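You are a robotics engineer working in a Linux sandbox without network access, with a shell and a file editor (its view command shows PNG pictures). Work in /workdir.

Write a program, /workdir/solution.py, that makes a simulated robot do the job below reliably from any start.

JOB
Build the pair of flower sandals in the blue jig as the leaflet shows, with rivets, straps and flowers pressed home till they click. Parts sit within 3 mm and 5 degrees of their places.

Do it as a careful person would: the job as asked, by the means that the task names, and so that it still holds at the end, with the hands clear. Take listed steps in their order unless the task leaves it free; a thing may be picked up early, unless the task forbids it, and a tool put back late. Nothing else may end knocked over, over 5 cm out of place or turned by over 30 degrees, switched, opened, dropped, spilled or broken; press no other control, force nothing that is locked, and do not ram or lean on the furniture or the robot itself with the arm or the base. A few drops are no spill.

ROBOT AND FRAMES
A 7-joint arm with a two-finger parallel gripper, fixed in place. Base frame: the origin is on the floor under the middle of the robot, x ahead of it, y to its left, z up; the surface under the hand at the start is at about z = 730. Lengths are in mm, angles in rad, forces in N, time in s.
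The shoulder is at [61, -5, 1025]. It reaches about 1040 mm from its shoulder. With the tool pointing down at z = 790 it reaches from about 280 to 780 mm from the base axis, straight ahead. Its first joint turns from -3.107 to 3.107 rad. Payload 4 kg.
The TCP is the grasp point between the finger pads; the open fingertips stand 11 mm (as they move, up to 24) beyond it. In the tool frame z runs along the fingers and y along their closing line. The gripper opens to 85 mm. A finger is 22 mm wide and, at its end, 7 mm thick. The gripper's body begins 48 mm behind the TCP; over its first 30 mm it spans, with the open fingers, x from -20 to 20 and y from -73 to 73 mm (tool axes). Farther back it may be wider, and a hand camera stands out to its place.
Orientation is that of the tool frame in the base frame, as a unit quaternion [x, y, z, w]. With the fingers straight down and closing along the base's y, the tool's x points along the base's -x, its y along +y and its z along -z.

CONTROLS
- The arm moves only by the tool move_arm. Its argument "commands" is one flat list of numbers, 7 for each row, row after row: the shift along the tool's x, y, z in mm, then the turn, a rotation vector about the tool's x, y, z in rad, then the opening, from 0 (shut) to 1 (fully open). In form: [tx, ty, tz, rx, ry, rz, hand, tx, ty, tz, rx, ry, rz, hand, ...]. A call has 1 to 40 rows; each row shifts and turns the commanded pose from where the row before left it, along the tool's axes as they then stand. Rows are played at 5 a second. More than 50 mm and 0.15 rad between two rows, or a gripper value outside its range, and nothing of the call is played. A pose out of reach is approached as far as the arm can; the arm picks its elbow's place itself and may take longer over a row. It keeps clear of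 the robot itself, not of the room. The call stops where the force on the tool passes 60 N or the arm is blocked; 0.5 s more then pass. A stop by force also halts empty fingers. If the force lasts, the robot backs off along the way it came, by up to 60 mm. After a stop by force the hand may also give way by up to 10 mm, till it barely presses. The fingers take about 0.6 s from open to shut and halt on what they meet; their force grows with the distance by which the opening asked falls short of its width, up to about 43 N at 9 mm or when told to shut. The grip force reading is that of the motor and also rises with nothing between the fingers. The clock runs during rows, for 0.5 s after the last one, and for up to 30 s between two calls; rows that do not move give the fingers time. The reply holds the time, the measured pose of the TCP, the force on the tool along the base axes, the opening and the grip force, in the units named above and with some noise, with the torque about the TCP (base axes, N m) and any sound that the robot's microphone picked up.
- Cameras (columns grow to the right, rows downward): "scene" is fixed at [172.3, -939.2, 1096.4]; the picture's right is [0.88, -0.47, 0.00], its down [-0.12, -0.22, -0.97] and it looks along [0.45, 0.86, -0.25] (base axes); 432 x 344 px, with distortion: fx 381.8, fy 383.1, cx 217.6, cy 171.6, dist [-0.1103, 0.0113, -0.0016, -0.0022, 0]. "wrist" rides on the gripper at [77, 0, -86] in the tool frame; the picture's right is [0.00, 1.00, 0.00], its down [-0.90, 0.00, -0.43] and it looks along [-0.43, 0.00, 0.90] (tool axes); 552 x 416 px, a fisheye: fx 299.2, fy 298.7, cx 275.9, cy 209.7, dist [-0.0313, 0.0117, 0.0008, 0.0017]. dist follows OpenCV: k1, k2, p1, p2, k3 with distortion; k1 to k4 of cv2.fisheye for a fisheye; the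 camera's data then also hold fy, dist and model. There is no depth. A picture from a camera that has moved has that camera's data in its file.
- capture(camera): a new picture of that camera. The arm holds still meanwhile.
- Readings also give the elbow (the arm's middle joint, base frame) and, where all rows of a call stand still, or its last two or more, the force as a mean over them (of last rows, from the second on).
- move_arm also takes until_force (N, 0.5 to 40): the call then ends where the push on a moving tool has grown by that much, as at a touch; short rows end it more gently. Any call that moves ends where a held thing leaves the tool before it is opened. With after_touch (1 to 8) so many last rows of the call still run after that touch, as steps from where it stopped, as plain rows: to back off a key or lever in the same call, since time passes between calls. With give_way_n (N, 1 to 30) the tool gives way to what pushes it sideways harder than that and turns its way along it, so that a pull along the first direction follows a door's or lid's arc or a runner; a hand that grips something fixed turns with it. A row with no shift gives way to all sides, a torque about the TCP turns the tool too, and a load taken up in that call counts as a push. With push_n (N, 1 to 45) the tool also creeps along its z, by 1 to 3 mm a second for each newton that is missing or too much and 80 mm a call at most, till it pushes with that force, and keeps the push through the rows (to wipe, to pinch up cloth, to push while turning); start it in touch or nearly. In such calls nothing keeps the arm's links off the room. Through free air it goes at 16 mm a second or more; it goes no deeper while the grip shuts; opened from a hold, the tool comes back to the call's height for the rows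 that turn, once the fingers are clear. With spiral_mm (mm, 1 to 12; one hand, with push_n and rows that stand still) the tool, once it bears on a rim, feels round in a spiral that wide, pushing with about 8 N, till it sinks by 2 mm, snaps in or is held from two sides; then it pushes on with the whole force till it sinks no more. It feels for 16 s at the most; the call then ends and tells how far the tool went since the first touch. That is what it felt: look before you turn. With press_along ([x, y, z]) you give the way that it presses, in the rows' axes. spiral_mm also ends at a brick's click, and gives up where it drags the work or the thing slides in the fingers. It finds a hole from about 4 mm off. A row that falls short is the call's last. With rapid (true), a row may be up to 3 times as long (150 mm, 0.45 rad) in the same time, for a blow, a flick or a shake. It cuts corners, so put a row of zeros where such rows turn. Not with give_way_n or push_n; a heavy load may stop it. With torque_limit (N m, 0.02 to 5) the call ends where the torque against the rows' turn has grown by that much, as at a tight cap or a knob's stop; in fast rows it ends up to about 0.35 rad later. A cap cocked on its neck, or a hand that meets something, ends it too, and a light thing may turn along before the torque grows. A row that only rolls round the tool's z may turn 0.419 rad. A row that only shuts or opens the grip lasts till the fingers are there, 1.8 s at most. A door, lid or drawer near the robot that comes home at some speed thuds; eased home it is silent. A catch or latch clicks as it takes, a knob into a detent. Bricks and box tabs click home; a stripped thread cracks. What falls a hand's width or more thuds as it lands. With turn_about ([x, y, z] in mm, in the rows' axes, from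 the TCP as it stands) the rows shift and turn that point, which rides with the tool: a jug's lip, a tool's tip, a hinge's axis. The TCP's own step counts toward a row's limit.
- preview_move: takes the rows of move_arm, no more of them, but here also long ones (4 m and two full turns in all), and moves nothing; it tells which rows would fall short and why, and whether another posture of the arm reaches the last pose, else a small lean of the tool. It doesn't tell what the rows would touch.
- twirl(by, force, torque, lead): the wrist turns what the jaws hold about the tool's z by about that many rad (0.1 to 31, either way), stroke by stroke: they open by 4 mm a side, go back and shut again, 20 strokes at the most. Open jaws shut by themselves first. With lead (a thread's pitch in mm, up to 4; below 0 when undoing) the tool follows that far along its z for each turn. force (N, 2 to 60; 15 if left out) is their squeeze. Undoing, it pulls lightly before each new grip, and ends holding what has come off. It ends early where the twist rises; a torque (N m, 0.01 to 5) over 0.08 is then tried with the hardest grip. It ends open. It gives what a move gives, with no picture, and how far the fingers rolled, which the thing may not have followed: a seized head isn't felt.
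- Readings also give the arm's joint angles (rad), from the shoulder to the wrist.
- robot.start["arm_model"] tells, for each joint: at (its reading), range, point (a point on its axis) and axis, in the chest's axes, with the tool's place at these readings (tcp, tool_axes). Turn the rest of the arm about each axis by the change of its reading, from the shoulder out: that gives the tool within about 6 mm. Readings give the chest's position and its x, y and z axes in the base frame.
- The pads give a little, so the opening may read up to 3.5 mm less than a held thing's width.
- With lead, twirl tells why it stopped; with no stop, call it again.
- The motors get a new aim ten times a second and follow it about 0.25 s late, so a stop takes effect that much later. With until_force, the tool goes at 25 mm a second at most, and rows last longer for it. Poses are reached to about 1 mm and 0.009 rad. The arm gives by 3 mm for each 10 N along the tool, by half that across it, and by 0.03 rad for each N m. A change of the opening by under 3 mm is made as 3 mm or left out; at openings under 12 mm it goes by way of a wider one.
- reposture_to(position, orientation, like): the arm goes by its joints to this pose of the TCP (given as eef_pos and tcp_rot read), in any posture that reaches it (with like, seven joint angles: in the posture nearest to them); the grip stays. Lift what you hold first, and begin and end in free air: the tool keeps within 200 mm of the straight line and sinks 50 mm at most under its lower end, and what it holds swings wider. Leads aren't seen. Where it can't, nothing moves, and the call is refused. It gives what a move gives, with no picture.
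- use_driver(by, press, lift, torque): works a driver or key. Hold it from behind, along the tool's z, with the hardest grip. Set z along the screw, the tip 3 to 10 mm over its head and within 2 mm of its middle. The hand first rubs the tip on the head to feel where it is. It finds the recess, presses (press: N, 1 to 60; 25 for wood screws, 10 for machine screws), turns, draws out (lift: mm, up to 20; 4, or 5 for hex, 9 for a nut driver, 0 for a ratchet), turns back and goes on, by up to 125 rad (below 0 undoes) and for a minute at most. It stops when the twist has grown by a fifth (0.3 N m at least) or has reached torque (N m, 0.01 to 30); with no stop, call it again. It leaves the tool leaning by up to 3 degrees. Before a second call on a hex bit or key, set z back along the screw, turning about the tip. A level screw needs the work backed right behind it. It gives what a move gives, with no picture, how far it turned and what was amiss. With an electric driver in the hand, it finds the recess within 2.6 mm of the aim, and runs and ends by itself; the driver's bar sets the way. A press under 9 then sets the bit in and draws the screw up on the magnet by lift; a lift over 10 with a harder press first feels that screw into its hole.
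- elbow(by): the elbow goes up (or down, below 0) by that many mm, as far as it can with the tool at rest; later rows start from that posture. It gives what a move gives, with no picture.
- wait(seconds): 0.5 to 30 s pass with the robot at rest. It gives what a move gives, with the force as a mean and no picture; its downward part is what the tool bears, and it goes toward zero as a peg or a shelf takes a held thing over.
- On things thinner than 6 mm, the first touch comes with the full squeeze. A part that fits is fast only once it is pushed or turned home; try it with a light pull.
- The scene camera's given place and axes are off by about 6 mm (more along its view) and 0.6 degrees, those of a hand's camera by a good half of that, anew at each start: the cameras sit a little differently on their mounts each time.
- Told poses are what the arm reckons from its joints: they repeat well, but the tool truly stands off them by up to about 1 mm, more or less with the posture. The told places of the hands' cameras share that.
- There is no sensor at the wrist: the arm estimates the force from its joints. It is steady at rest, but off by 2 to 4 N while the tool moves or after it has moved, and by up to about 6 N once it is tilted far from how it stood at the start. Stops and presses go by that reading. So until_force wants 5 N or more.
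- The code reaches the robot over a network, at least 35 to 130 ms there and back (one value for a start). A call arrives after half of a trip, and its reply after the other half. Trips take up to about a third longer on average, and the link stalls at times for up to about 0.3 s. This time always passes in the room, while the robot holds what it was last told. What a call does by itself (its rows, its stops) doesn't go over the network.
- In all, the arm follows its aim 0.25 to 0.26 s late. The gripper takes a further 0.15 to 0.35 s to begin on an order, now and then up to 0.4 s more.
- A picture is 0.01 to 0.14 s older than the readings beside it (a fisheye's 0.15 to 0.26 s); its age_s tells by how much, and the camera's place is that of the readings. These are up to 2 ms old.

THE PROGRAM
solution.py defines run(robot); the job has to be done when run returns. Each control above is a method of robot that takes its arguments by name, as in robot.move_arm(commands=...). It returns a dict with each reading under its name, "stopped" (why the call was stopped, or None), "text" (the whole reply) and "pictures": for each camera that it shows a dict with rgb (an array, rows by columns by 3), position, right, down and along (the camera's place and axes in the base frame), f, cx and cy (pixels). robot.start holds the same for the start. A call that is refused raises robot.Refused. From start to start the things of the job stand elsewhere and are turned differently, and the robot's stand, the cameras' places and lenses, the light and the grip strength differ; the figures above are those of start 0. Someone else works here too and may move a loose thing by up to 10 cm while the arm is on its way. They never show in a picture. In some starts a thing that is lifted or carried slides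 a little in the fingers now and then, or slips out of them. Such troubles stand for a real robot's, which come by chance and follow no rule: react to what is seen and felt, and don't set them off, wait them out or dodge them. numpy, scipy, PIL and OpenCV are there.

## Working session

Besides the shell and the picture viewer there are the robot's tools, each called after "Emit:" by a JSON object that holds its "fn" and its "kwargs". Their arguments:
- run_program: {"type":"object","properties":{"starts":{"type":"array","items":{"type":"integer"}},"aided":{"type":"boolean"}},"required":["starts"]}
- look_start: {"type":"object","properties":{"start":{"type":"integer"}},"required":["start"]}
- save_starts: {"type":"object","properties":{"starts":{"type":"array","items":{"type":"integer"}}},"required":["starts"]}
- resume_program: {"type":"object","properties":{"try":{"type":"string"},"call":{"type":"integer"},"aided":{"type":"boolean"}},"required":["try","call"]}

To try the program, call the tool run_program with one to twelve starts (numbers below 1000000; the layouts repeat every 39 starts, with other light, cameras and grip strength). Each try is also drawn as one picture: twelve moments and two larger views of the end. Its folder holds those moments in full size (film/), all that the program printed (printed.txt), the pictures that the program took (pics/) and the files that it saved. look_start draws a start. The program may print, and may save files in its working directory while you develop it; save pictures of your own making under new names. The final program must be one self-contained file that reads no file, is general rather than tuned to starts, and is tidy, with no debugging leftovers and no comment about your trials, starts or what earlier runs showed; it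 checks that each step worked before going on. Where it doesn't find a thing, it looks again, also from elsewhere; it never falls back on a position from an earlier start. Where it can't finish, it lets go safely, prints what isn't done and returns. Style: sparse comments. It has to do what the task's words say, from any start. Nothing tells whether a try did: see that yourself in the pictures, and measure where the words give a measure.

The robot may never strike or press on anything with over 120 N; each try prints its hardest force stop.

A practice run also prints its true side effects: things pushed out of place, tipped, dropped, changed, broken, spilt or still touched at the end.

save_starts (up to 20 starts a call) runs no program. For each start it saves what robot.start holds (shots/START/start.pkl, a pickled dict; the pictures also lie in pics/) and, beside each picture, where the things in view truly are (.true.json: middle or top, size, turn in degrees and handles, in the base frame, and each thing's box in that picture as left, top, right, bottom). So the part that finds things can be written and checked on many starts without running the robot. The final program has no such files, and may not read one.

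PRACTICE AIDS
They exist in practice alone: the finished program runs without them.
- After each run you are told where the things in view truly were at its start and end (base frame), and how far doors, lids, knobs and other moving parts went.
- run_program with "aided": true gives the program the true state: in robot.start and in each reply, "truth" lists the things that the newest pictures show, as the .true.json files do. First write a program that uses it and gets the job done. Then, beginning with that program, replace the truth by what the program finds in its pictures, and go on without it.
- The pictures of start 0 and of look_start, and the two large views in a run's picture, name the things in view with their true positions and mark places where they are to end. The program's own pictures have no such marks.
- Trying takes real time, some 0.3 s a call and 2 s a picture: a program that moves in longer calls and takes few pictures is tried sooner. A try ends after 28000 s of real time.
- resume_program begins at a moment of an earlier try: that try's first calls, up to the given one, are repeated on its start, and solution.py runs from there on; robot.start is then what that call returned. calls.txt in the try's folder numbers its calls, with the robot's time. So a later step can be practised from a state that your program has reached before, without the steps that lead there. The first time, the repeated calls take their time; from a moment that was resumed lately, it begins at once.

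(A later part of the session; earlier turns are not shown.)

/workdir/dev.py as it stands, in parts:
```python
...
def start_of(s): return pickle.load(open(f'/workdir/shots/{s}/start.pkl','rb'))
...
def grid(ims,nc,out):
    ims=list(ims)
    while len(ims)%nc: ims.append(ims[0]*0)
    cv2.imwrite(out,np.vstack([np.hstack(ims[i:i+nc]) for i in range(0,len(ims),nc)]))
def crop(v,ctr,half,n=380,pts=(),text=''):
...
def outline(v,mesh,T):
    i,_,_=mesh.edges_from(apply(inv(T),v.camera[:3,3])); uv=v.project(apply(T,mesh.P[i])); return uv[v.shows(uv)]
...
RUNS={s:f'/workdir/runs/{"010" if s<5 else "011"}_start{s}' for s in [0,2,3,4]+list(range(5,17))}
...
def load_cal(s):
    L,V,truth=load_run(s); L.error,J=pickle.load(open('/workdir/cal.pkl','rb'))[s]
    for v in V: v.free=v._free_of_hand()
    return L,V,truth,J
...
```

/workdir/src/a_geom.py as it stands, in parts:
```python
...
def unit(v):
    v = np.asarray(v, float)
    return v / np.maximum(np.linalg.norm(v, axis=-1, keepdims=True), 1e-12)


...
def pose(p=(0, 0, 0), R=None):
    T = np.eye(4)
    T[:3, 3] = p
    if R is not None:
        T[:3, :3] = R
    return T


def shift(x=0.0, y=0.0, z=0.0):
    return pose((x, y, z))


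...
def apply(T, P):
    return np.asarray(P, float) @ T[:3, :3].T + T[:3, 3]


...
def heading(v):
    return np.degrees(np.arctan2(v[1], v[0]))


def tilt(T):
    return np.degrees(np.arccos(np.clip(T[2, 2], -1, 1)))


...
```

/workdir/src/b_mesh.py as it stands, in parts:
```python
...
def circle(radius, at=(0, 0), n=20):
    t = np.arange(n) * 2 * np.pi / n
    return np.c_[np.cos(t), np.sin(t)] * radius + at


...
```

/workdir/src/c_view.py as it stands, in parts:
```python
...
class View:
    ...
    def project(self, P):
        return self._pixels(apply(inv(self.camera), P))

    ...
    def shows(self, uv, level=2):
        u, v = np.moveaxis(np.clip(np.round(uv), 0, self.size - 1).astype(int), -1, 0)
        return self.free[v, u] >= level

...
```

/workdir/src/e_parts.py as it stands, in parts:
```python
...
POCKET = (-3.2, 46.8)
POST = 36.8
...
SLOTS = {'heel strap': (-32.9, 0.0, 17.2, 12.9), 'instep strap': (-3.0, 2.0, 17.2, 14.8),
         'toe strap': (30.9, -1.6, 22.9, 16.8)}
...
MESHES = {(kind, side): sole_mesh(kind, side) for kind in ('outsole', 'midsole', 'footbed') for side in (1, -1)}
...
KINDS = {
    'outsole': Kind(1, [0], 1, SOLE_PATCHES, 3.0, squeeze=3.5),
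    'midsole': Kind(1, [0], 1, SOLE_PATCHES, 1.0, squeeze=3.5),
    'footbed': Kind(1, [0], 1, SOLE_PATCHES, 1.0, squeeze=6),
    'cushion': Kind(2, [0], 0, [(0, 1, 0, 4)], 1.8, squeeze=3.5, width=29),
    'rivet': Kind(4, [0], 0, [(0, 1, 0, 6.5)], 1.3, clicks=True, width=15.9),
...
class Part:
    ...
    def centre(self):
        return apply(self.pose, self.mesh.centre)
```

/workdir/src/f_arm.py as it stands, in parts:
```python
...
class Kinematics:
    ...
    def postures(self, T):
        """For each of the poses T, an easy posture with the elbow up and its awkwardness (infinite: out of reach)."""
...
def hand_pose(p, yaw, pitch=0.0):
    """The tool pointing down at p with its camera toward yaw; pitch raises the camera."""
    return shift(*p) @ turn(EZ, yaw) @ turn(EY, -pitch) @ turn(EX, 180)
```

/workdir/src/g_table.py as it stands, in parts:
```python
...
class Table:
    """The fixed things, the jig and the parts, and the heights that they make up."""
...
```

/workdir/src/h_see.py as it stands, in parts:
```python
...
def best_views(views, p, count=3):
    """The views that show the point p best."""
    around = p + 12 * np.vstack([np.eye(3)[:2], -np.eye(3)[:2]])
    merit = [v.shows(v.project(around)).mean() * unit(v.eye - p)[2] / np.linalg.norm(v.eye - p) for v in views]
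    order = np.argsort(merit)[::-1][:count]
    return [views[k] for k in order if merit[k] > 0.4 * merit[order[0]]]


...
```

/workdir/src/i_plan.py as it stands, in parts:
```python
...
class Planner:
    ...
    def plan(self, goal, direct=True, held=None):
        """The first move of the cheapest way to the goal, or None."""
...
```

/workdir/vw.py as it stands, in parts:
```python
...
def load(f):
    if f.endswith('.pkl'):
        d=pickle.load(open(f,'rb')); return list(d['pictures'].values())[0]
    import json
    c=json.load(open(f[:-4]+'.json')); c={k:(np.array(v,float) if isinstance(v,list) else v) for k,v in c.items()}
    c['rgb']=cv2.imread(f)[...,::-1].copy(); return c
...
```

```bash
cd /workdir && cat dev.py build.py x0.py x5.py x4.py t8.py; cat vw.py
```

```text
import glob,pickle,sys,os,json,time
def srcs(upto='z'):
    return [f for f in sorted(glob.glob('/workdir/src/*.py')) if os.path.basename(f)[0]<=upto]
for f in srcs(os.environ.get('UPTO','z')): exec(compile(open(f).read(),f,'exec'))
def start_of(s): return pickle.load(open(f'/workdir/shots/{s}/start.pkl','rb'))
def pkl_view(f,lens,opening=85.3):
    d=pickle.load(open(f,'rb')); return View(d['pictures']['wrist'],lens,d.get('opening',opening))
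def grid(ims,nc,out):
    ims=list(ims)
    while len(ims)%nc: ims.append(ims[0]*0)
    cv2.imwrite(out,np.vstack([np.hstack(ims[i:i+nc]) for i in range(0,len(ims),nc)]))
def crop(v,ctr,half,n=380,pts=(),text=''):
    c=v.project(np.array(ctr,float)); D=np.linalg.norm(ctr-v.camera[:3,3]); h=half/D*v.focal[0]; k=n/2/h
    M=np.array([[-k,0,n/2+k*c[0]],[0,-k,n/2+k*c[1]]])
    im=cv2.warpAffine(np.clip(v.rgb,0,255).astype(np.uint8)[...,::-1],M,(n,n),flags=cv2.INTER_CUBIC)
    for uv,col in pts:
        for q in np.asarray(uv).reshape(-1,2)@M[:,:2].T+M[:,2]:
            if np.abs(q).max()<3000: cv2.circle(im,(int(q[0]*16),int(q[1]*16)),16,col,-1,cv2.LINE_AA,4)
    cv2.putText(im,text,(4,16),0,.5,(0,255,255),1)
    return im
def outline(v,mesh,T):
    i,_,_=mesh.edges_from(apply(inv(T),v.camera[:3,3])); uv=v.project(apply(T,mesh.P[i])); return uv[v.shows(uv)]
np.set_printoptions(precision=2,suppress=True,linewidth=170)

RUNS={s:f'/workdir/runs/{"010" if s<5 else "011"}_start{s}' for s in [0,2,3,4]+list(range(5,17))}
def load_run(s):
    L=Lens(pickle.load(open(RUNS[s]+'/start.pkl','rb'))); D=[pickle.load(open(f'{RUNS[s]}/v{n}.pkl','rb')) for n in range(1,14)]
    truth={}
    for d in D:
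        for t in d['truth']: truth[t['name'],tuple(t['centre'])]=t
    return L,[View(d['pictures']['wrist'],L,d['opening']) for d in D],list(truth.values())
def load_cal(s):
    L,V,truth=load_run(s); L.error,J=pickle.load(open('/workdir/cal.pkl','rb'))[s]
    for v in V: v.free=v._free_of_hand()
    return L,V,truth,J
def tname(k): return {'rivet':'sole rivet','cushion':'heel cushion','flower':'flower button'}.get(k[0]) or {1:'left ',-1:'right ',0:''}[k[1]]+k[0]
import sys,glob
s=''.join(open(f).read() for f in sorted(glob.glob('/workdir/src/*.py')))
for f in sys.argv[1:]: s+='\n'+open(f).read()
open('/workdir/solution.py','w').write(s.rstrip()+'\n')
import pickle,time
T0=time.time()
MOUNT=pose((76.8,1.2,-86.3),Rotation.from_matrix(np.array([[0,-.9024,-.431],[1,0,0],[0,-.431,.9024]])).as_matrix())
np.set_printoptions(precision=2,suppress=True,linewidth=170)
def setup(robot):
    a=Arm(robot); a.lens.mount=MOUNT; a.lens.error=pose((-3.5,-3.35,4.86),rotation(np.radians([-.09,-.1,-.01]))); return a
def rep(a,tag):
    r=a.reading; extra=[l for l in r['text'].split('\n') if l.split(':')[0] not in ('time','eef_pos','tcp_rot','force','moment','gripper_width','gripper_force','joint angles','elbow','chest position','chest axes') and not l.startswith('joints allow')]
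    print('%.0f/%.0f'%(r['time'],time.time()-T0),tag,r['eef_pos'],'aim',a.aim[:3,3],'F',r['force'],'w',r['gripper_width'],r['gripper_force'],extra)
def jump(a,T,z=850):
    U=a.tool.copy(); U[2,3]=max(z,U[2,3]); a.run([U])
    V=T.copy(); V[2,3]=max(z,V[2,3]); q=a.kin.solve(V)[0]; q0=a.joints
    n=int(np.abs(q-q0).max()/.1)+1; W=[]
    for k in range(1,n):
        X=a.kin.forward(q0+(q-q0)*k/n)[0]; X[2,3]=U[2,3]+(V[2,3]-U[2,3])*k/n; W.append(X)
    ok=a.run(W+[V])
    if np.abs(a.joints-q).max()>.25 or not ok: print('posture',ok,a.joints-q); a.aim=V; a.reposture(q)
    a.run([T])
NV=[0]
def look(a):
    a.rest(1); d=a.robot.capture(camera='wrist'); d['opening']=a.opening; NV[0]+=1
    pickle.dump(d,open(f'v{NV[0]}.pkl','wb')); return View(d['pictures']['wrist'],a.lens,a.opening)
def show(tag,T,s=0): print('   ',tag,T[:3,3],'yaw %.2f tilt %.2f score %.2f'%(heading(T[:3,0]),tilt(T),s))
def view_pose(a,target,distance,yaw,pitch,beta=12):
    R=hand_pose((0,0,0),yaw,pitch)[:3,:3]
    ray=R@np.array([-np.sin(np.radians(beta)),0,np.cos(np.radians(beta))])
    return pose(np.array(target)-distance*ray-R@a.lens.mount[:3,3],R)
def go(a,target,distance,dyaw=0,pitch=12,beta=12):
    yaw=heading(np.array(target)-a.kin.shoulder)+dyaw
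    for dp in (0,8,-8,16,-16,24,32,40):
        T=view_pose(a,target,distance,yaw,pitch+dp,beta); s=a.kin.solve(T)
        if s: break
    else: print('no view',target); return
    q=s[0]; q0=a.joints; U=a.tool; t0=a.reading['time']
    n=int(np.abs(q-q0).max()/.1)+1; W=[]
    for k in range(1,n):
        X=a.kin.forward(q0+(q-q0)*k/n)[0]; X[2,3]=U[2,3]+(T[2,3]-U[2,3])*k/n; W.append(X)
    if MODE[0]: a.aim=T; ok=a.reposture(q)
    else: ok=a.run(W+[T],48)
    if np.abs(a.joints-q).max()>.7: a.reposture(q)
    look(a)
MODE=[0]
def run(robot):
    a=Arm(robot); a.asked=85.3; pickle.dump(dict(robot.start),open('start.pkl','wb'))
    go(a,(640,100,745),380)
    d=pickle.load(open('v1.pkl','rb'))
    c=[t['centre'] for t in d['truth'] if t['name']=='heel cushion']
    if len(c)<2: c=[t['centre'] for t in robot.start['truth'] if t['name']=='heel cushion']
    J=np.mean(c,0)+(200.2,0,4.2)
    go(a,J,230,85,5); go(a,J,170,0,-8,15); go(a,J,230,-85,5); go(a,J,230,0,40)
    MODE[0]=0
    for x,y in ((20,-130),(20,-390),(-170,-390),(-170,-130),(-170,130),(-170,390),(20,390),(20,130)): go(a,J+(x,y,-8),290)
    print(time.time()-T0,T0%1000)
def press(a,T,tag,deep=30,f=40):
    a.run([shift(z=3)@T]); rep(a,tag+' above')
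    a.run([shift(z=-deep)@T],5,until_force=f); rep(a,tag+' pressed')
    a.run([shift(z=15)@a.aim]); rep(a,tag+' up')
def grasp(x,z,lean,yaw,w): return shift(x,0,z)@turn(EY,lean)@hand_pose((0,0,fingertip(w)),yaw)
def pick(a,m,T,G,w,sq,spread):
    a.asked=w+20; jump(a,T@G@shift(z=-40),850); v=look(a); T,s=fit(m,T,[v],spread); show('seen',T,s)
    a.run([T@G@shift(z=-10)],15); a.settle(T@G); rep(a,'at'); a.grip(w-sq); rep(a,'grip'); H=inv(a.tool)@T
    a.run([shift(z=40)@a.aim],15); rep(a,'lift'); return H
def run(robot):
    a=setup(robot); rep(a,'start')
    F=shift(569.24,106.87,769.39)@turn(EZ,-1.5)
    x,y,_,_=SLOTS['heel strap']
    a.grip(27.5); press(a,F@shift(x,y,0)@grasp(-3,41.5,0,0,27.5),'heel'); look(a)
    for kind,T,w,top in (('instep strap',shift(339.3,305.4,746.1)@turn(EZ,70)@turn(EY,-86),38,46.3),('toe strap',shift(380.9,37.2,747.2)@turn(EZ,-99)@turn(EY,-86),49.2,37.5)):
        m=MESHES[kind,0]
        for lean,yaw in ((41,0),(50,180),(55,180),(60,180),(65,180)):
            G=grasp(0,1.5+11*np.sin(np.radians(lean)),lean,yaw,w)
            if a.kin.solve(T@G) and a.kin.solve(T@G@shift(z=-40)) and a.kin.solve(shift(z=90)@T@G@shift(z=-40)): break
        print(kind,lean,yaw)
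        H=pick(a,m,T,G,w,4,[2,2,.5,.02,.02,.05])
        for sy in (90,-90,135,-135,180,45,-45):
            S=shift(540,300,739.3)@turn(EZ,sy)
            if a.kin.solve(S@G) and a.kin.solve(shift(z=90)@S@G): break
        print('stage',sy)
        jump(a,shift(z=25)@S@inv(H),850); v=look(a)
        H2,s=fit(m,H,[v],[1,1,1,.03,.08,.03],riding=True); show('in hand',inv(H)@H2,s); H=H2
        a.run([shift(z=5)@S@inv(H)],10); a.run([shift(z=-3)@S@inv(H)],2,until_force=6); rep(a,'stand'); print((S@inv(H))[:3,3])
        a.grip(w+16); a.run([a.aim@shift(z=-40)],15); look(a)
        H=pick(a,m,S,grasp(0,8.5,0,0 if abs(sy)<100 else 180,w),w,4,[2,2,.2,.003,.003,.06])
        x,y,_,_=SLOTS[kind]; goal=F@shift(x,y,0)
        if abs(sy)>=100: goal=goal@turn(EZ,180)
        jump(a,shift(z=20)@goal@inv(H),860); v=look(a)
        H2,s=fit(m,H,[v],[1,1,1,.03,.08,.03],riding=True); show('in hand',inv(H)@H2,s); H=H2
        a.settle(shift(z=11)@goal@inv(H)); rep(a,'hover'); print((goal@inv(H))[:3,3])
        a.run([shift(z=-14)@a.aim],2,until_force=6); rep(a,'down'); look(a)
        a.grip(w+8); rep(a,'open'); a.run([shift(z=55)@a.aim],15); a.grip(0)
        press(a,goal@grasp(0,top+2,0,0 if abs(sy)<100 else 180,0),kind)
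        a.grip(70); v=look(a); T,s=fit(m,goal,[v],[1,1,3,.03,.03,.03]); show('placed',T,s); show('goal',goal)
    m=MESHES['flower',0]; w=24
    H=pick(a,m,shift(338,328.3,739.3)@turn(EZ,7.5),grasp(0,2,0,0,w),w,4,[2,2,.2,.003,.003,.2])
    goal=F@shift(x,y,33.4)
    jump(a,shift(z=15)@goal@inv(H),860); v=look(a)
    H2,s=fit(m,H,[v],[1,1,1,.03,.08,.08],riding=True); show('in hand',inv(H)@H2,s); H=H2
    a.settle(shift(z=7)@goal@inv(H)); rep(a,'hover'); print((goal@inv(H))[:3,3])
    a.run([shift(z=-14)@a.aim],2,until_force=6); rep(a,'down'); look(a)
    a.grip(w+8); rep(a,'open'); a.run([shift(z=25)@a.aim],15); look(a); a.grip(0)
    press(a,goal@grasp(0,14,0,0,0),'flower'); a.grip(70); look(a)
from dev import *
import collections
for s in map(int,sys.argv[1:]):
    L,V,truth,J=load_cal(s); t=time.time(); c=J[:3,3]; tb=Table(J)
    F=detect(tb,V[5:],c[:2]-2000,c[:2]+2000); n=collections.Counter(); out=[]
    for p in F:
        n[p.key]+=1
        tr=[t for t in truth if np.linalg.norm(p.centre[:2]-t['centre'][:2])<8]
        if n[p.key]>p.kind.count: out.append(f'extra {p.key} {p.score:.2f} {p.evidence:.0f} {(p.centre-c).round()}')
        elif p.score<.62: out.append(f'weak {p.key} {p.score:.2f} {(p.centre-c).round()} {tilt(p.pose):.0f}')
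        if tr and (tr[0]['name']!=tname(p.key) or abs(tilt(p.pose)-tr[0]['tilt'])>5): out.append(f'WRONG {p.key} {tilt(p.pose):.0f} {tr[0]["name"]} {tr[0]["tilt"]}')
    out+=[f'MISSING {k}' for k in MESHES if n[k]<KINDS[k[0]].count]
    print(s,'%.1fs'%(time.time()-t),out); pickle.dump([(p.key,p.pose,p.evidence) for p in F],open(f'/tmp/f{s}.pkl','wb'))
import sys,pickle,numpy as np,cv2
def load(f):
    if f.endswith('.pkl'):
        d=pickle.load(open(f,'rb')); return list(d['pictures'].values())[0]
    import json
    c=json.load(open(f[:-4]+'.json')); c={k:(np.array(v,float) if isinstance(v,list) else v) for k,v in c.items()}
    c['rgb']=cv2.imread(f)[...,::-1].copy(); return c
if __name__=='__main__':
    out=sys.argv[1]; sc=float(sys.argv[2]); nc=int(sys.argv[3]); ims=[]
    for f in sys.argv[4:]:
        im=load(f)['rgb'][::-1,::-1,::-1]
        ims.append(cv2.resize(im,None,fx=sc,fy=sc,interpolation=cv2.INTER_CUBIC))
    while len(ims)%nc: ims.append(ims[0]*0)
    cv2.imwrite(out,np.vstack([np.hstack(ims[i:i+nc]) for i in range(0,len(ims),nc)]))
```

View /workdir/start0/pics/000_scene.png

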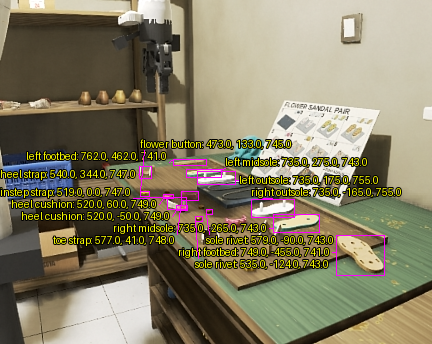

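```bash
cd /workdir && cat > mos.py <<'E'
from dev import *
def mosaic(V,J,parts=(),sc=1.0):
    c=J[:3,3]; xs=np.arange(170,-300,-1/sc)+c[0]; ys=np.arange(560,-560,-1/sc)+c[1]
    P=np.stack([*np.meshgrid(xs,ys,indexing='ij'),np.full((len(xs),len(ys)),c[2]-9)],-1)
    best=np.zeros(P.shape[:2]); im=np.zeros(P.shape,np.uint8)
    for v in V:
        uv=v.project(P); r=v.eye-P; w=v.shows(uv)*(r[...,2]/np.linalg.norm(r,axis=2))**2/np.linalg.norm(r,axis=2)
        col=cv2.remap(v.rgb,uv.astype(np.float32),None,cv2.INTER_LINEAR); m=w>best; im[m]=np.clip(col[m],0,255)[:,::-1]; best=np.maximum(best,w)
    for k,T,e in parts:
        Q=apply(T,MESHES[k].P[::3])
        for q in Q: cv2.circle(im,(int((ys[0]-q[1])*sc),int((xs[0]-q[0])*sc)),0,(255,0,0))
    return im
if __name__=='__main__':
    ims=[]
    for s in map(int,sys.argv[1:]):
        L,V,truth,J=load_cal(s); ims.append(mosaic(V[5:],J)); cv2.putText(ims[-1],f'{s} {J[:2,3].round()}',(5,20),0,.6,(0,255,255),2)
    grid(ims,1,'/tmp/m.png')
E
python3 mos.py 0 14 9
```

```text
(no output)
```

View /tmp/m.png

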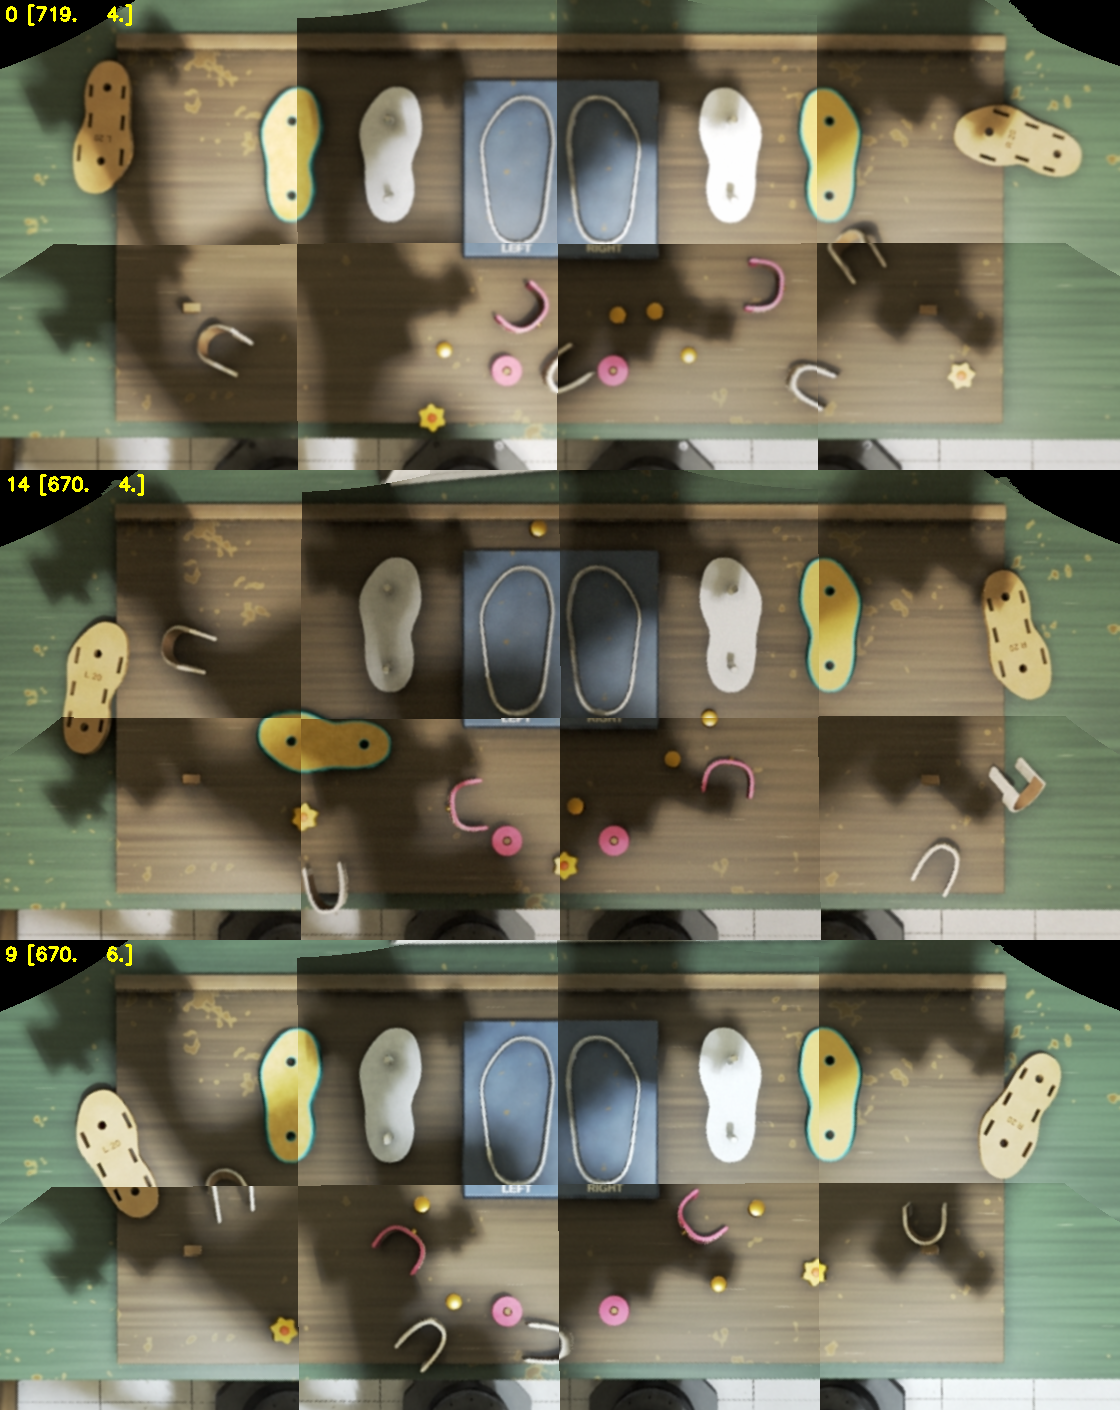

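```bash
cd /workdir && ls /tmp/f*.pkl; cat > t11.py <<'E'
from dev import *
def goal_of(key,side,J,n=0):
    name=key[0]; P=J@shift(POCKET[0],side*POCKET[1],0)
    if name in ('outsole','midsole','footbed'): return P@shift(z=8*['outsole','midsole','footbed'].index(name))
    if name=='cushion': return P@shift(-POST,0,24)
    if name=='rivet': return P@(shift(-POST,0,28) if n==0 else shift(POST,0,24))
    x,y,_,_=SLOTS['toe strap' if name=='flower' else name]
    return P@shift(x,side*y,16+33.4*(name=='flower'))
for s in map(int,sys.argv[1:]):
    L,V,truth,J=load_cal(s); tb=Table(J); kin=Kinematics(pickle.load(open(RUNS[s]+'/start.pkl','rb')))
    F=[Part(*p) for p in pickle.load(open(f'/tmp/f{s}.pkl','rb'))]
    for key in MESHES: tb.loose+=[p for p in F if p.key==key][:KINDS[key[0]].count]
    out=[]
    for name in KINDS:
        for n,side in itertools.product(range(2 if name=='rivet' else 1),(1,-1)):
            c=[p for p in tb.loose if p.key in ((name,side),(name,0))]
            if not c: out.append(f'{name}:none'); continue
            p=c[0]; goal=goal_of(p.key,side,J,n); t=time.time(); seq=''
            for _ in range(5):
                pl=Planner(kin,tb,p); m=pl.plan(goal)
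                if m is None: seq+='X'; break
                T=p.pose@m.grasp; seq+='%.0f'%np.degrees(np.arccos(-T[2,2]))+('t' if m.gap<5 else '')
                p.pose=m.target
                if m.final: seq+='>%.0f'%np.degrees(np.arccos(-(m.target@m.grasp)[2,2])); break
                seq+=','
            tb.loose.remove(p); p.pose=goal; tb.fitted.append(p)
            out.append(f'{name[:4]}:{seq}'+(f'({time.time()-t:.0f}s)' if time.time()-t>1.5 else ''))
    print(s,' '.join(out),flush=True)
E
time python3 t11.py 0 2
```

```text
/tmp/f0.pkl
/tmp/f10.pkl
/tmp/f11.pkl
/tmp/f12.pkl
/tmp/f13.pkl
/tmp/f14.pkl
/tmp/f15.pkl
/tmp/f16.pkl
/tmp/f2.pkl
/tmp/f3.pkl
/tmp/f4.pkl
/tmp/f5.pkl
/tmp/f6.pkl
/tmp/f7.pkl
/tmp/f8.pkl
/tmp/f9.pkl
0 outs:2>0 outs:1>0 mids:1>0 mids:1>0 foot:X foot:X cush:0>0 cush:0>0 rive:1>0 rive:1>0 rive:0>0 rive:1>0 heel:0,40>10(2s) heel:2,40>10(2s) inst:36,0>0(3s) inst:37,0>0(3s) toe :46,0>0(3s) toe :47,0>0(2s) flow:5>0 flow:5>0
2 outs:0>0 outs:2>0 mids:0>0 mids:1>0 foot:0>0 foot:6>0 cush:0>0 cush:0>0 rive:1>0 rive:1>0 rive:1>0 rive:1>0 heel:30>20 heel:40>10 inst:66>20(3s) inst:56>30(3s) toe :66>20(2s) toe :45,0>0(3s) flow:2>0 flow:X(20s)
real	1m5.842s
user	1m8.918s
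sys	0m0.163s
```

```bash
cd /workdir && export OMP_NUM_THREADS=1 OPENBLAS_NUM_THREADS=1; (python3 t11.py 3 4 5 6 7 8 9 > /tmp/p1.txt 2>&1 &  python3 t11.py 10 11 12 13 14 15 16 > /tmp/p2.txt 2>&1; wait); cat /tmp/p1.txt /tmp/p2.txt | sed -E 's/(outs|mids|cush|rive):[0-9]>0 //g'
```

```text
3 foot:1>0 foot:12>0 heel:30,40>10(2s) heel:9,40>10 inst:27,0>0(3s) inst:36,0>0(3s) toe :26,0>0(3s) toe :37,0>0(2s) flow:1>0 flow:1>0
4 mids:15>15 foot:X foot:7>0 heel:9,40>10(2s) heel:22,40>10(2s) inst:37,0>0(3s) inst:37,0>0(3s) toe :67>20(2s) toe :47,0>0(3s) flow:5>0 flow:4>0
5 foot:15>15 foot:6>0 heel:21>30 heel:1>0 inst:66>20(3s) inst:66>20(3s) toe :38,0>0(3s) toe :2>0 flow:2>0 flow:4>0
6 foot:1>0 foot:1>0 heel:40>10 heel:0>0 inst:2t,66>20(3s) inst:47,0>0(3s) toe :65>20(2s) toe :4>0 flow:3>0 flow:4>0
7 mids:15>15 foot:X foot:6>0 heel:0,40>10(2s) heel:1,40>10(2s) inst:37,0>0(3s) inst:36,0>0(3s) toe :64>20(3s) toe :3>0 flow:2>0 flow:3>0
8 foot:1>0 foot:15>15 heel:27,40>10(2s) heel:41>10 inst:27,0>0(3s) inst:37,0>0(3s) toe :27,0>0(3s) toe :67>20(2s) flow:3>0 flow:2>0
9 foot:1>0 foot:13>15 heel:0,40>10(2s) heel:4>0 inst:38,0>0(3s) inst:38,0>0(3s) toe :47,0>0(3s) toe :46,0>0(3s) flow:1>0 flow:2>0
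10 foot:X foot:7>0 heel:30>20 heel:4,40>10(2s) inst:67>20(3s) inst:28,0>0(3s) toe :67>20(3s) toe :67>20(2s) flow:4>0 flow:3>0
11 mids:16>15 foot:15,0>0 foot:0>0 heel:1,40>10(2s) heel:40>10 inst:38,0>0(3s) inst:48,0>0(3s) toe :36,0>0(3s) toe :38,0>0(3s) flow:3>0 flow:2>0
12 foot:45,0>0 foot:0>0 heel:16,40>10(2s) heel:10,40>10(2s) inst:68>20(3s) inst:61>20(3s) toe :6,66>20(5s) toe :36,0>0(3s) flow:2>0 flow:3>0
13 foot:15>15 foot:15>15 heel:1,40>10(2s) heel:40>10 inst:37,0>0(3s) inst:28,0>0(3s) toe :34,0>0(3s) toe :45,0>0(3s) flow:0>0 flow:2>0
14 foot:18>15 foot:X rive:X heel:9,40>10(2s) heel strap:none inst:28,0>0(3s) inst:27,0>0(3s) toe :33,0>0(3s) toe :38,0>0(3s) flow:0>0 flow:3>0
15 foot:1>0 foot:6>0 cush:15>15 heel:X heel:40>10 inst:67>20(3s) inst:37,0>0(3s) toe :66>20(2s) toe :66>20(3s) flow:18>15 flow:X(19s)
16 foot:1>0 foot:0>0 heel:X heel:1,40>10 inst:14,46,0>0(4s) inst:25,0>0(2s) toe :37,0>0(2s) toe :39,0>0(2s) flow:2>0 flow:4>0
```

```bash
cd /workdir && cat > t12.py <<'E'
from dev import *
ims=[]
for s,name in ((14,'rivet'),(2,'flower'),(15,'flower'),(15,'heel strap'),(16,'heel strap'),(14,'heel strap')):
    L,V,truth,J=load_cal(s); F=[Part(*p) for p in pickle.load(open(f'/tmp/f{s}.pkl','rb'))]
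    c=[p for p in F if p.name==name]
    p={'rivet':lambda:max(c,key=lambda p:p.centre[0]),'flower':lambda:max(c[:2],key=lambda p:tilt(p.pose)),'heel strap':lambda:c[0]}[name]()
    ctr=p.centre if (s,name)!=(14,'heel strap') else J[:3,3]+(-148,-455,-8)
    print(s,name,p.centre,p.centre-J[:3,3],tilt(p.pose),heading(p.pose[:3,2]),p.pose[:3,1],[(t['name'],t['centre'],t['tilt']) for t in truth if np.linalg.norm(ctr[:2]-t['centre'][:2])<25])
    vs=best_views(V,ctr,3); vs=(vs*2)[:2]
    for v in vs: ims.append(crop(v,ctr,50,280,[(outline(v,p.mesh,p.pose)[::2],(255,0,0))],f'{s} {name}'))
grid(ims,4,'/tmp/m.png')
for s in (0,4,7,10,14):
    L,V,truth,J=load_cal(s); F=[Part(*p) for p in pickle.load(open(f'/tmp/f{s}.pkl','rb'))]
    for p in F:
        if p.name=='footbed':
            r=p.centre[:2]-(61,-5); print(s,p.key,p.centre,'reach %.0f'%np.linalg.norm(r),'rel yaw %.0f'%((heading(p.pose[:3,0])-heading(r)+180)%360-180),'tilt %.0f'%tilt(p.pose))
kin=Kinematics(start_of(0)); print(kin.upper,kin.fore,kin.hand,kin.shoulder)
for pitch in (0,10,20,30,45,60):
    r=np.arange(200,1100,5.); c=kin.postures(np.array([hand_pose((61+x,-5,760),0,pitch) for x in r]))[1]; print(pitch,r[np.isfinite(c)][[0,-1]],r[c<.5][[0,-1]] if (c<.5).any() else '')
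E
python3 t12.py
```

```text
14 rivet [782.46  26.07 741.75] [112.42  21.73 -11.32] 0.7835653039430795 -96.290807347135 [0.   1.   0.01] [('sole rivet', [782.0, 27.0, 743.0], 0)]
2 flower [ 308.32 -103.34  743.71] [-261.52 -108.88   -9.37] 54.8844793780013 -179.89590438626612 [-0.4   0.71 -0.57] [('flower button', [309.0, -104.0, 741.0], 59)]
15 flower [308.35 -91.9  742.22] [-262.28 -146.81  -10.86] 50.056017976337124 -178.68653558072862 [-0.16  0.97 -0.17] []
15 heel strap [539.66 487.08 745.34] [-30.97 432.17  -7.74] 43.54822612236974 -16.33395538877459 [-0.52 -0.81  0.26] [('heel strap', [539.0, 487.0, 746.0], 44)]
16 heel strap [550.65 393.46 746.81] [-119.56  388.61   -6.26] 50.32824326712648 -61.0902644810534 [-0.87 -0.49 -0.01] [('heel strap', [550.0, 393.0, 747.0], 50)]
14 heel strap [662.65 378.23 747.29] [ -7.39 373.9   -5.78] 50.717459101705806 71.09112294343451 [ 0.95 -0.31 -0.02] []
0 ('footbed', -1) [ 746.76 -455.78  740.62] reach 821 rel yaw 106 tilt 6
0 ('footbed', 1) [761.62 460.45 736.82] reach 841 rel yaw 142 tilt 3
4 ('footbed', 1) [650.69 603.39 742.49] reach 847 rel yaw -105 tilt 8
4 ('footbed', -1) [ 590.62 -295.37  741.74] reach 604 rel yaw 133 tilt 7
7 ('footbed', 1) [646.62 675.3  740.36] reach 898 rel yaw -115 tilt 5
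7 ('footbed', -1) [ 633.9  -251.07  741.09] reach 624 rel yaw -74 tilt 6
10 ('footbed', -1) [ 498.87 -296.34  741.73] reach 526 rel yaw -79 tilt 7
10 ('footbed', 1) [447.84 613.64 740.21] reach 730 rel yaw -71 tilt 9
14 ('footbed', 1) [623.78 472.82 738.05] reach 738 rel yaw -51 tilt 8
14 ('footbed', -1) [ 674.34 -450.67  737.74] reach 758 rel yaw -130 tilt 4
420.7540561562221 314.3524004342987 309.500982533918 [  60.1    0.  1024.6]
0 [270. 725.] [330. 715.]
10 [325. 780.] [430. 770.]
20 [380. 830.] [565. 820.]
30 [430. 880.] [470. 870.]
45 [490. 945.] [535. 935.]
60 [520. 985.] [565. 905.]
```

View /tmp/m.png

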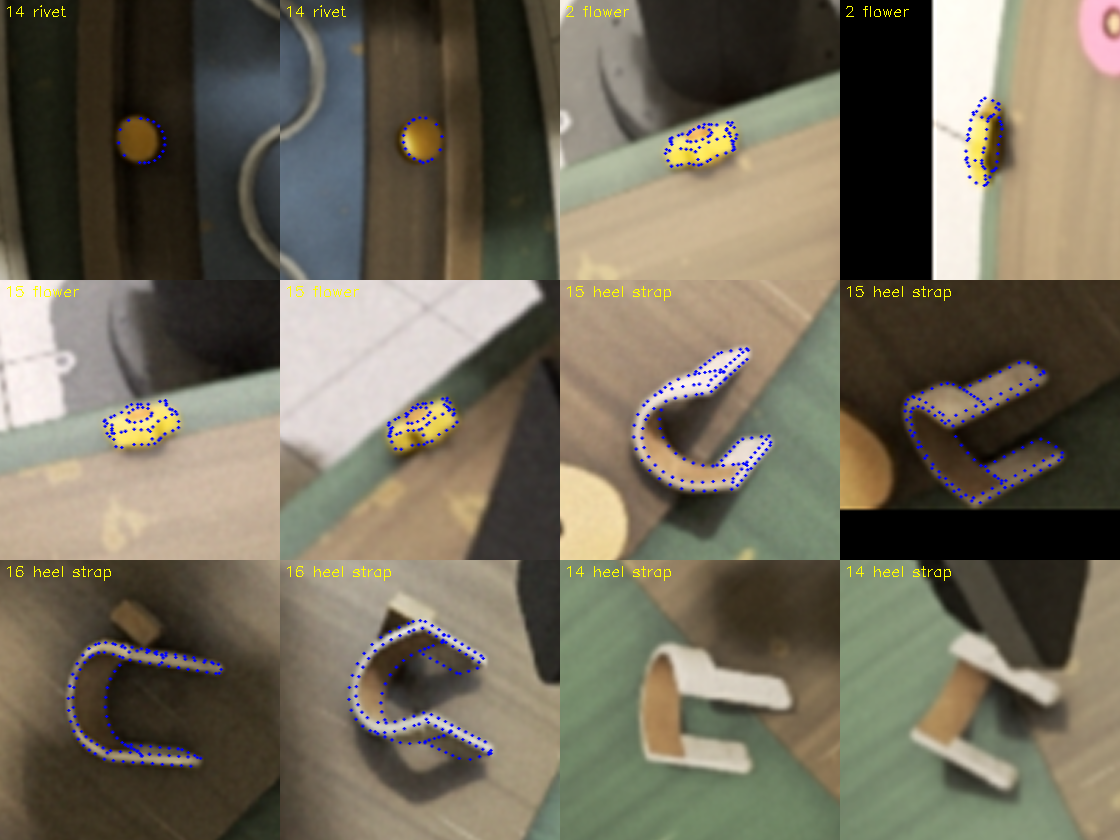

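```bash
cd /workdir
cat > t12.py <<'E'
from dev import *
ims=[]
for s,name in ((2,'flower'),(15,'flower')):
    L,V,truth,J=load_cal(s); F=[Part(*p) for p in pickle.load(open(f'/tmp/f{s}.pkl','rb'))]
    c=[p for p in F if p.name==name]; p=max(c[:2],key=lambda p:tilt(p.pose))
    vs=[v for v in V if v.shows(v.project(p.centre))]; vs.sort(key=lambda v:unit(v.eye-p.centre)@p.pose[:3,2])
    for v in (vs*2)[:4]: ims.append(crop(v,p.centre,25,250,[],'%.2f'%(unit(v.eye-p.centre)@p.pose[:3,2])))
grid(ims,4,'/tmp/m.png')
E
python3 t12.py; grep -h -o "\['.*\]$" runs/00[6-9]_start1/printed.txt | sed -E 's/[0-9.]+/N/g' | sort | uniq -c | sort -rn | cut -c1-330; grep -h -E "pressed|grip|down" runs/009_start1/printed.txt | cut -c1-170
```

```text
     20 ['mean force: [-N, -N, N]']
      6 ['heard: snap', "stopped in row N: the force on the tool changed by as much as was asked; the commanded pose now lies on the row's line, as far along as the tool got"]
      4 ['mean force: [N, N, N]']
      3 ['taken']
      2 ['mean force: [N, -N, N]']
      2 ['mean force: [N, -N, -N]']
      2 ['mean force: [-N, -N, N]', 'heard: snap']
      2 ['mean force: [-N, -N, -N]']
      1 ['mean force: [N, N, N]', 'heard: pop']
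      1 ['mean force: [-N, N, -N]']
      1 ['mean force: [-N, -N, -N]', 'heard: pop']
298/134 heel pressed [533.6, 109.0, 832.0] aim [533.6 109.  832. ] F [-2.5, 0.2, 4.7] w 17.6 0.7 ['heard: snap', "stopped in row 7: the force on the tool changed by as mu
315/157 grip [333.3, 287.4, 767.9] aim [333.43 287.59 767.39] F [-1.3, -2.6, 2.3] w 37.5 19.0 ['mean force: [-1.33, -2.56, 2.34]']
357/228 grip [541.3, 298.5, 769.6] aim [540.97 298.52 769.5 ] F [0.8, 0.7, 0.9] w 37.5 18.9 ['mean force: [0.83, 0.73, 0.81]']
372/254 down [565.7, 109.2, 801.3] aim [565.7 109.2 801.3] F [-0.9, -0.4, 3.6] w 37.5 18.8 ["stopped in row 7: the force on the tool changed by as much as was asked; the 
380/278 instep strap pressed [567.0, 109.0, 839.4] aim [567.  109.  839.4] F [-1.3, -0.9, 2.7] w 0.0 30.0 ['heard: snap', "stopped in row 7: the force on the tool changed
397/295 grip [385.5, 60.1, 761.8] aim [385.53  59.77 761.8 ] F [4.4, 1.3, 0.3] w 49.1 19.5 ['mean force: [4.54, 1.35, 0.23]']
431/338 grip [541.0, 299.6, 767.5] aim [540.84 299.97 767.71] F [-0.2, -0.4, 1.2] w 49.1 18.3 ['mean force: [-0.19, -0.44, 1.15]']
445/368 down [599.4, 104.9, 799.0] aim [599.4 104.9 799. ] F [-0.6, -1.9, 0.8] w 49.1 19.0 ["stopped in row 7: the force on the tool changed by as much as was asked; the 
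453/392 toe strap pressed [601.8, 104.4, 829.8] aim [601.8 104.4 829.8] F [-2.6, -0.8, 7.5] w 0.0 29.7 ['heard: snap', "stopped in row 7: the force on the tool changed by
471/411 grip [338.5, 328.2, 764.9] aim [338.27 328.44 764.4 ] F [0.5, -0.1, -1.2] w 24.8 19.0 ['mean force: [0.22, -0.13, -0.7]']
486/434 down [601.5, 104.1, 829.3] aim [601.5 104.1 829.3] F [-0.6, -0.5, 1.3] w 24.8 19.3 ["stopped in row 7: the force on the tool changed by as much as was asked; the 
494/456 flower pressed [600.5, 104.1, 839.3] aim [600.5 104.1 839.3] F [-2.2, -1.2, 2.4] w 0.0 29.5 ['heard: snap', "stopped in row 7: the force on the tool changed by as
```

View /tmp/m.png

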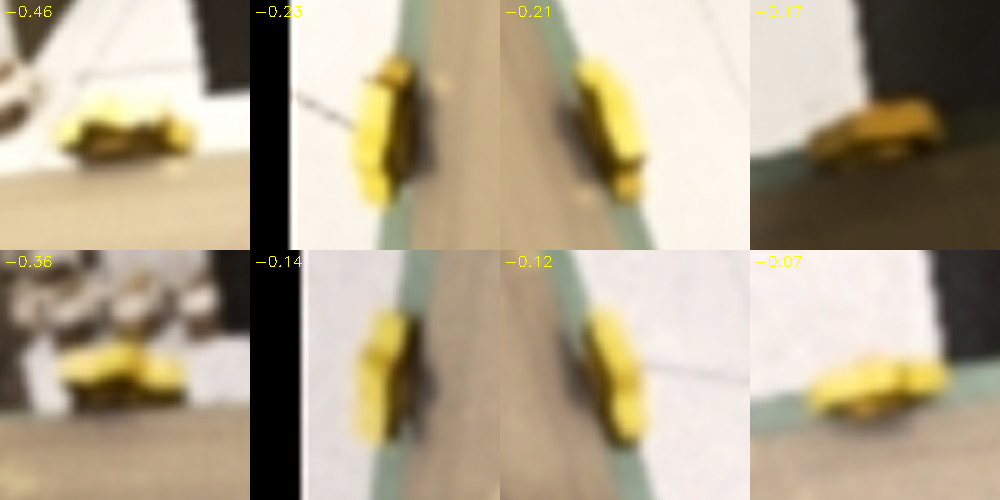

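```bash
cd /workdir && head -12 runs/009_start1/printed.txt | cut -c1-220; echo; grep -h -E "grip|open|down|press" runs/00[678]_start1/printed.txt | cut -c1-150; python3 - <<'E'
import pickle
d=pickle.load(open('/workdir/runs/011_start5/v3.pkl','rb')); print(d.keys()); print(d['text'])
s=pickle.load(open('/workdir/runs/011_start5/start.pkl','rb')); print(s['arm_model']['range'])
import numpy as np
print(np.array([v[1][:3,3] for v in pickle.load(open('/workdir/cal.pkl','rb')).values()]).round(1).tolist())
E
```

```text
294/122 start [538.2, 107.6, 852.7] aim [538.2 107.6 852.7] F [-1.1, -0.2, -1.2] w 47.5 0.0 ['taken']
296/123 heel above [533.5, 108.6, 836.3] aim [533.35 107.81 836.63] F [-0.5, -0.3, -0.7] w 27.5 0.0 []
298/134 heel pressed [533.6, 109.0, 832.0] aim [533.6 109.  832. ] F [-2.5, 0.2, 4.7] w 17.6 0.7 ['heard: snap', "stopped in row 7: the force on the tool changed by as much as was asked; the commanded pose now lies on th
299/140 heel up [533.7, 108.4, 845.5] aim [533.6 109.  847. ] F [-1.3, 0.3, -0.7] w 28.1 0.1 []
instep strap 65 180
posture True [-0.25 -0.01 -0.31 -0.    0.16 -0.11 -0.17]
    seen [339.02 305.84 746.3 ] yaw 61.02 tilt 85.72 score 0.67
314/151 at [333.5, 287.4, 767.7] aim [333.43 287.59 767.39] F [-1.4, -2.6, 2.3] w 58.1 0.1 []
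315/157 grip [333.3, 287.4, 767.9] aim [333.43 287.59 767.39] F [-1.3, -2.6, 2.3] w 37.5 19.0 ['mean force: [-1.33, -2.56, 2.34]']
317/160 lift [333.6, 287.1, 807.3] aim [333.43 287.59 807.39] F [-0.8, -1.4, 0.6] w 37.5 19.2 []
stage -90
posture True [-0.19  0.03 -0.3  -0.01  0.17  0.21 -0.07]

grip [570.6, 227.4, 763.4] aim [570.13 227.18 762.01] F [-3.0, -0.7, 4.6] w 31.6 37.6 ['mean force: [-1.47, -1.11, 1.44]']
down [555.6, 104.7, 778.9] aim [555.13 104.57 776.36] F [-2.3, 1.0, 4.0] w 31.6 37.4 []
grip [570.0, 326.7, 762.5] aim [570.24 327.15 760.94] F [-0.7, -0.5, 2.7] w 41.6 35.8 ['mean force: [-0.66, -0.47, 1.19]']
down [557.2, 106.8, 800.4] aim [557.2 106.8 800.4] F [-0.5, -1.3, 0.5] w 48.3 39.6 ["stopped in row 9: the force on the tool changed by as much as was
grip [569.4, 427.0, 761.2] aim [569.84 427.07 760.96] F [-0.4, -1.1, 0.2] w 48.3 39.6 ['mean force: [-0.37, -1.14, 0.31]']
down [554.5, 107.8, 791.0] aim [554.67 108.15 789.3 ] F [-1.2, -0.4, 4.0] w 48.3 40.0 []
153/262 grip [370.4, 110.5, 770.1] aim [370.24 110.41 769.58] F [-0.5, -0.8, 0.5] w 28.9 11.1 ['mean force: [-0.46, -0.71, 0.53]']
165/284 down [531.0, 107.4, 800.9] aim [531.  107.4 800.9] F [-2.2, 0.0, 2.1] w 28.9 11.3 ["stopped in row 7: the force on the tool changed by as much
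167/301 open [531.1, 107.4, 801.0] aim [531.  107.4 800.9] F [-1.5, -0.1, -0.8] w 39.2 0.0 ['mean force: [-1.47, -0.09, -0.82]']
181/312 grip [460.2, 121.5, 764.3] aim [460.02 121.43 764.47] F [-0.7, -0.8, 0.3] w 15.9 18.7 ['mean force: [-0.73, -0.74, 0.32]']
182/314 grip [460.3, 121.5, 764.3] aim [460.02 121.43 764.47] F [-0.7, -0.7, 0.3] w 15.9 39.9 ['mean force: [-0.75, -0.74, 0.3]']
190/328 down [531.5, 106.9, 807.8] aim [531.5 106.9 807.8] F [-0.9, -0.5, 0.6] w 15.9 39.4 ["stopped in row 5: the force on the tool changed by as muc
gripper_width: 15.9
gripper_force: 39.4
200/386 open [532.8, 107.9, 806.3] aim [532.8 107.9 806.3] F [-1.2, -0.9, -1.2] w 25.7 0.1 ['mean force: [-1.22, -0.91, -0.84]', 'heard: pop']
212/402 grip [452.8, 208.2, 763.6] aim [452.91 208.68 764.47] F [0.2, -0.7, 1.9] w 15.9 18.4 ['mean force: [0.28, -0.59, 1.9]']
213/406 grip [452.8, 208.2, 763.6] aim [452.91 208.68 764.47] F [0.2, -0.6, 1.9] w 15.9 40.5 ['mean force: [0.18, -0.63, 1.9]']
223/424 down [605.2, 105.3, 803.3] aim [604.69 105.59 799.47] F [-0.4, -0.7, 5.1] w 15.9 39.4 []
gripper_width: 15.7
gripper_force: 40.0
232/517 open [607.0, 105.5, 801.4] aim [607.  105.5 801.4] F [1.4, 0.1, 0.1] w 25.7 0.0 ['mean force: [1.24, 0.09, 0.35]', 'heard: pop']
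242/281 rivet pressed [605.5, 105.8, 809.6] aim [605.5 105.8 809.6] F [-2.8, -0.2, 5.5] w 0.0 29.5 ['heard: snap', "stopped in row 6: the force on the
247/295 rivet pressed [531.8, 106.3, 813.3] aim [531.8 106.3 813.3] F [-3.4, -1.8, 3.0] w 0.0 29.6 ['heard: snap', "stopped in row 6: the force on the
269/321 grip [446.7, 449.0, 770.9] aim [448.15 446.41 767.99] F [-4.3, -1.6, 5.4] w 39.2 19.1 ['mean force: [-3.69, -2.53, 3.77]']
270/330 grip [446.6, 449.0, 771.0] aim [448.15 446.41 767.99] F [-4.4, -1.5, 5.8] w 39.2 30.9 ['mean force: [-4.39, -1.59, 5.78]']
287/362 down [538.7, 107.6, 809.9] aim [538.7 107.6 809.9] F [0.1, 1.0, 1.3] w 38.9 30.5 ["stopped in row 7: the force on the tool changed by as much 
289/379 down2 [539.0, 107.9, 809.0] aim [539.  107.9 809. ] F [-0.8, 1.4, 4.3] w 38.3 29.2 ["stopped in row 5: the force on the tool changed by as muc
292/392 open [538.4, 107.8, 808.0] aim [539.  107.9 809. ] F [0.4, 1.4, 0.5] w 47.5 0.0 ['mean force: [0.13, 1.52, 1.84]']
dict_keys(['stopped', 'text', 'taken', 'truth', 'pictures', 'opening'])
taken
[[-3.05433, 3.05433], [-2.19911, 2.19911], [-3.05433, 3.05433], [0.03491, 2.53073], [-3.05433, 3.05433], [-2.04204, 2.04204], [-3.05433, 3.05433]]
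[[718.8, 3.7, 753.1], [569.8, 5.5, 753.1], [669.9, 55.4, 753.1], [670.5, 154.5, 753.1], [620.2, 105.3, 753.1], [619.7, 55.2, 753.1], [670.0, 204.4, 753.1], [719.6, 5.3, 753.1], [669.6, 5.6, 753.1], [620.6, 154.7, 753.1], [670.3, 205.1, 753.1], [619.5, 204.7, 753.1], [669.9, 54.5, 753.1], [670.0, 4.3, 753.1], [570.6, 54.9, 753.1], [670.2, 4.9, 753.1]]
```

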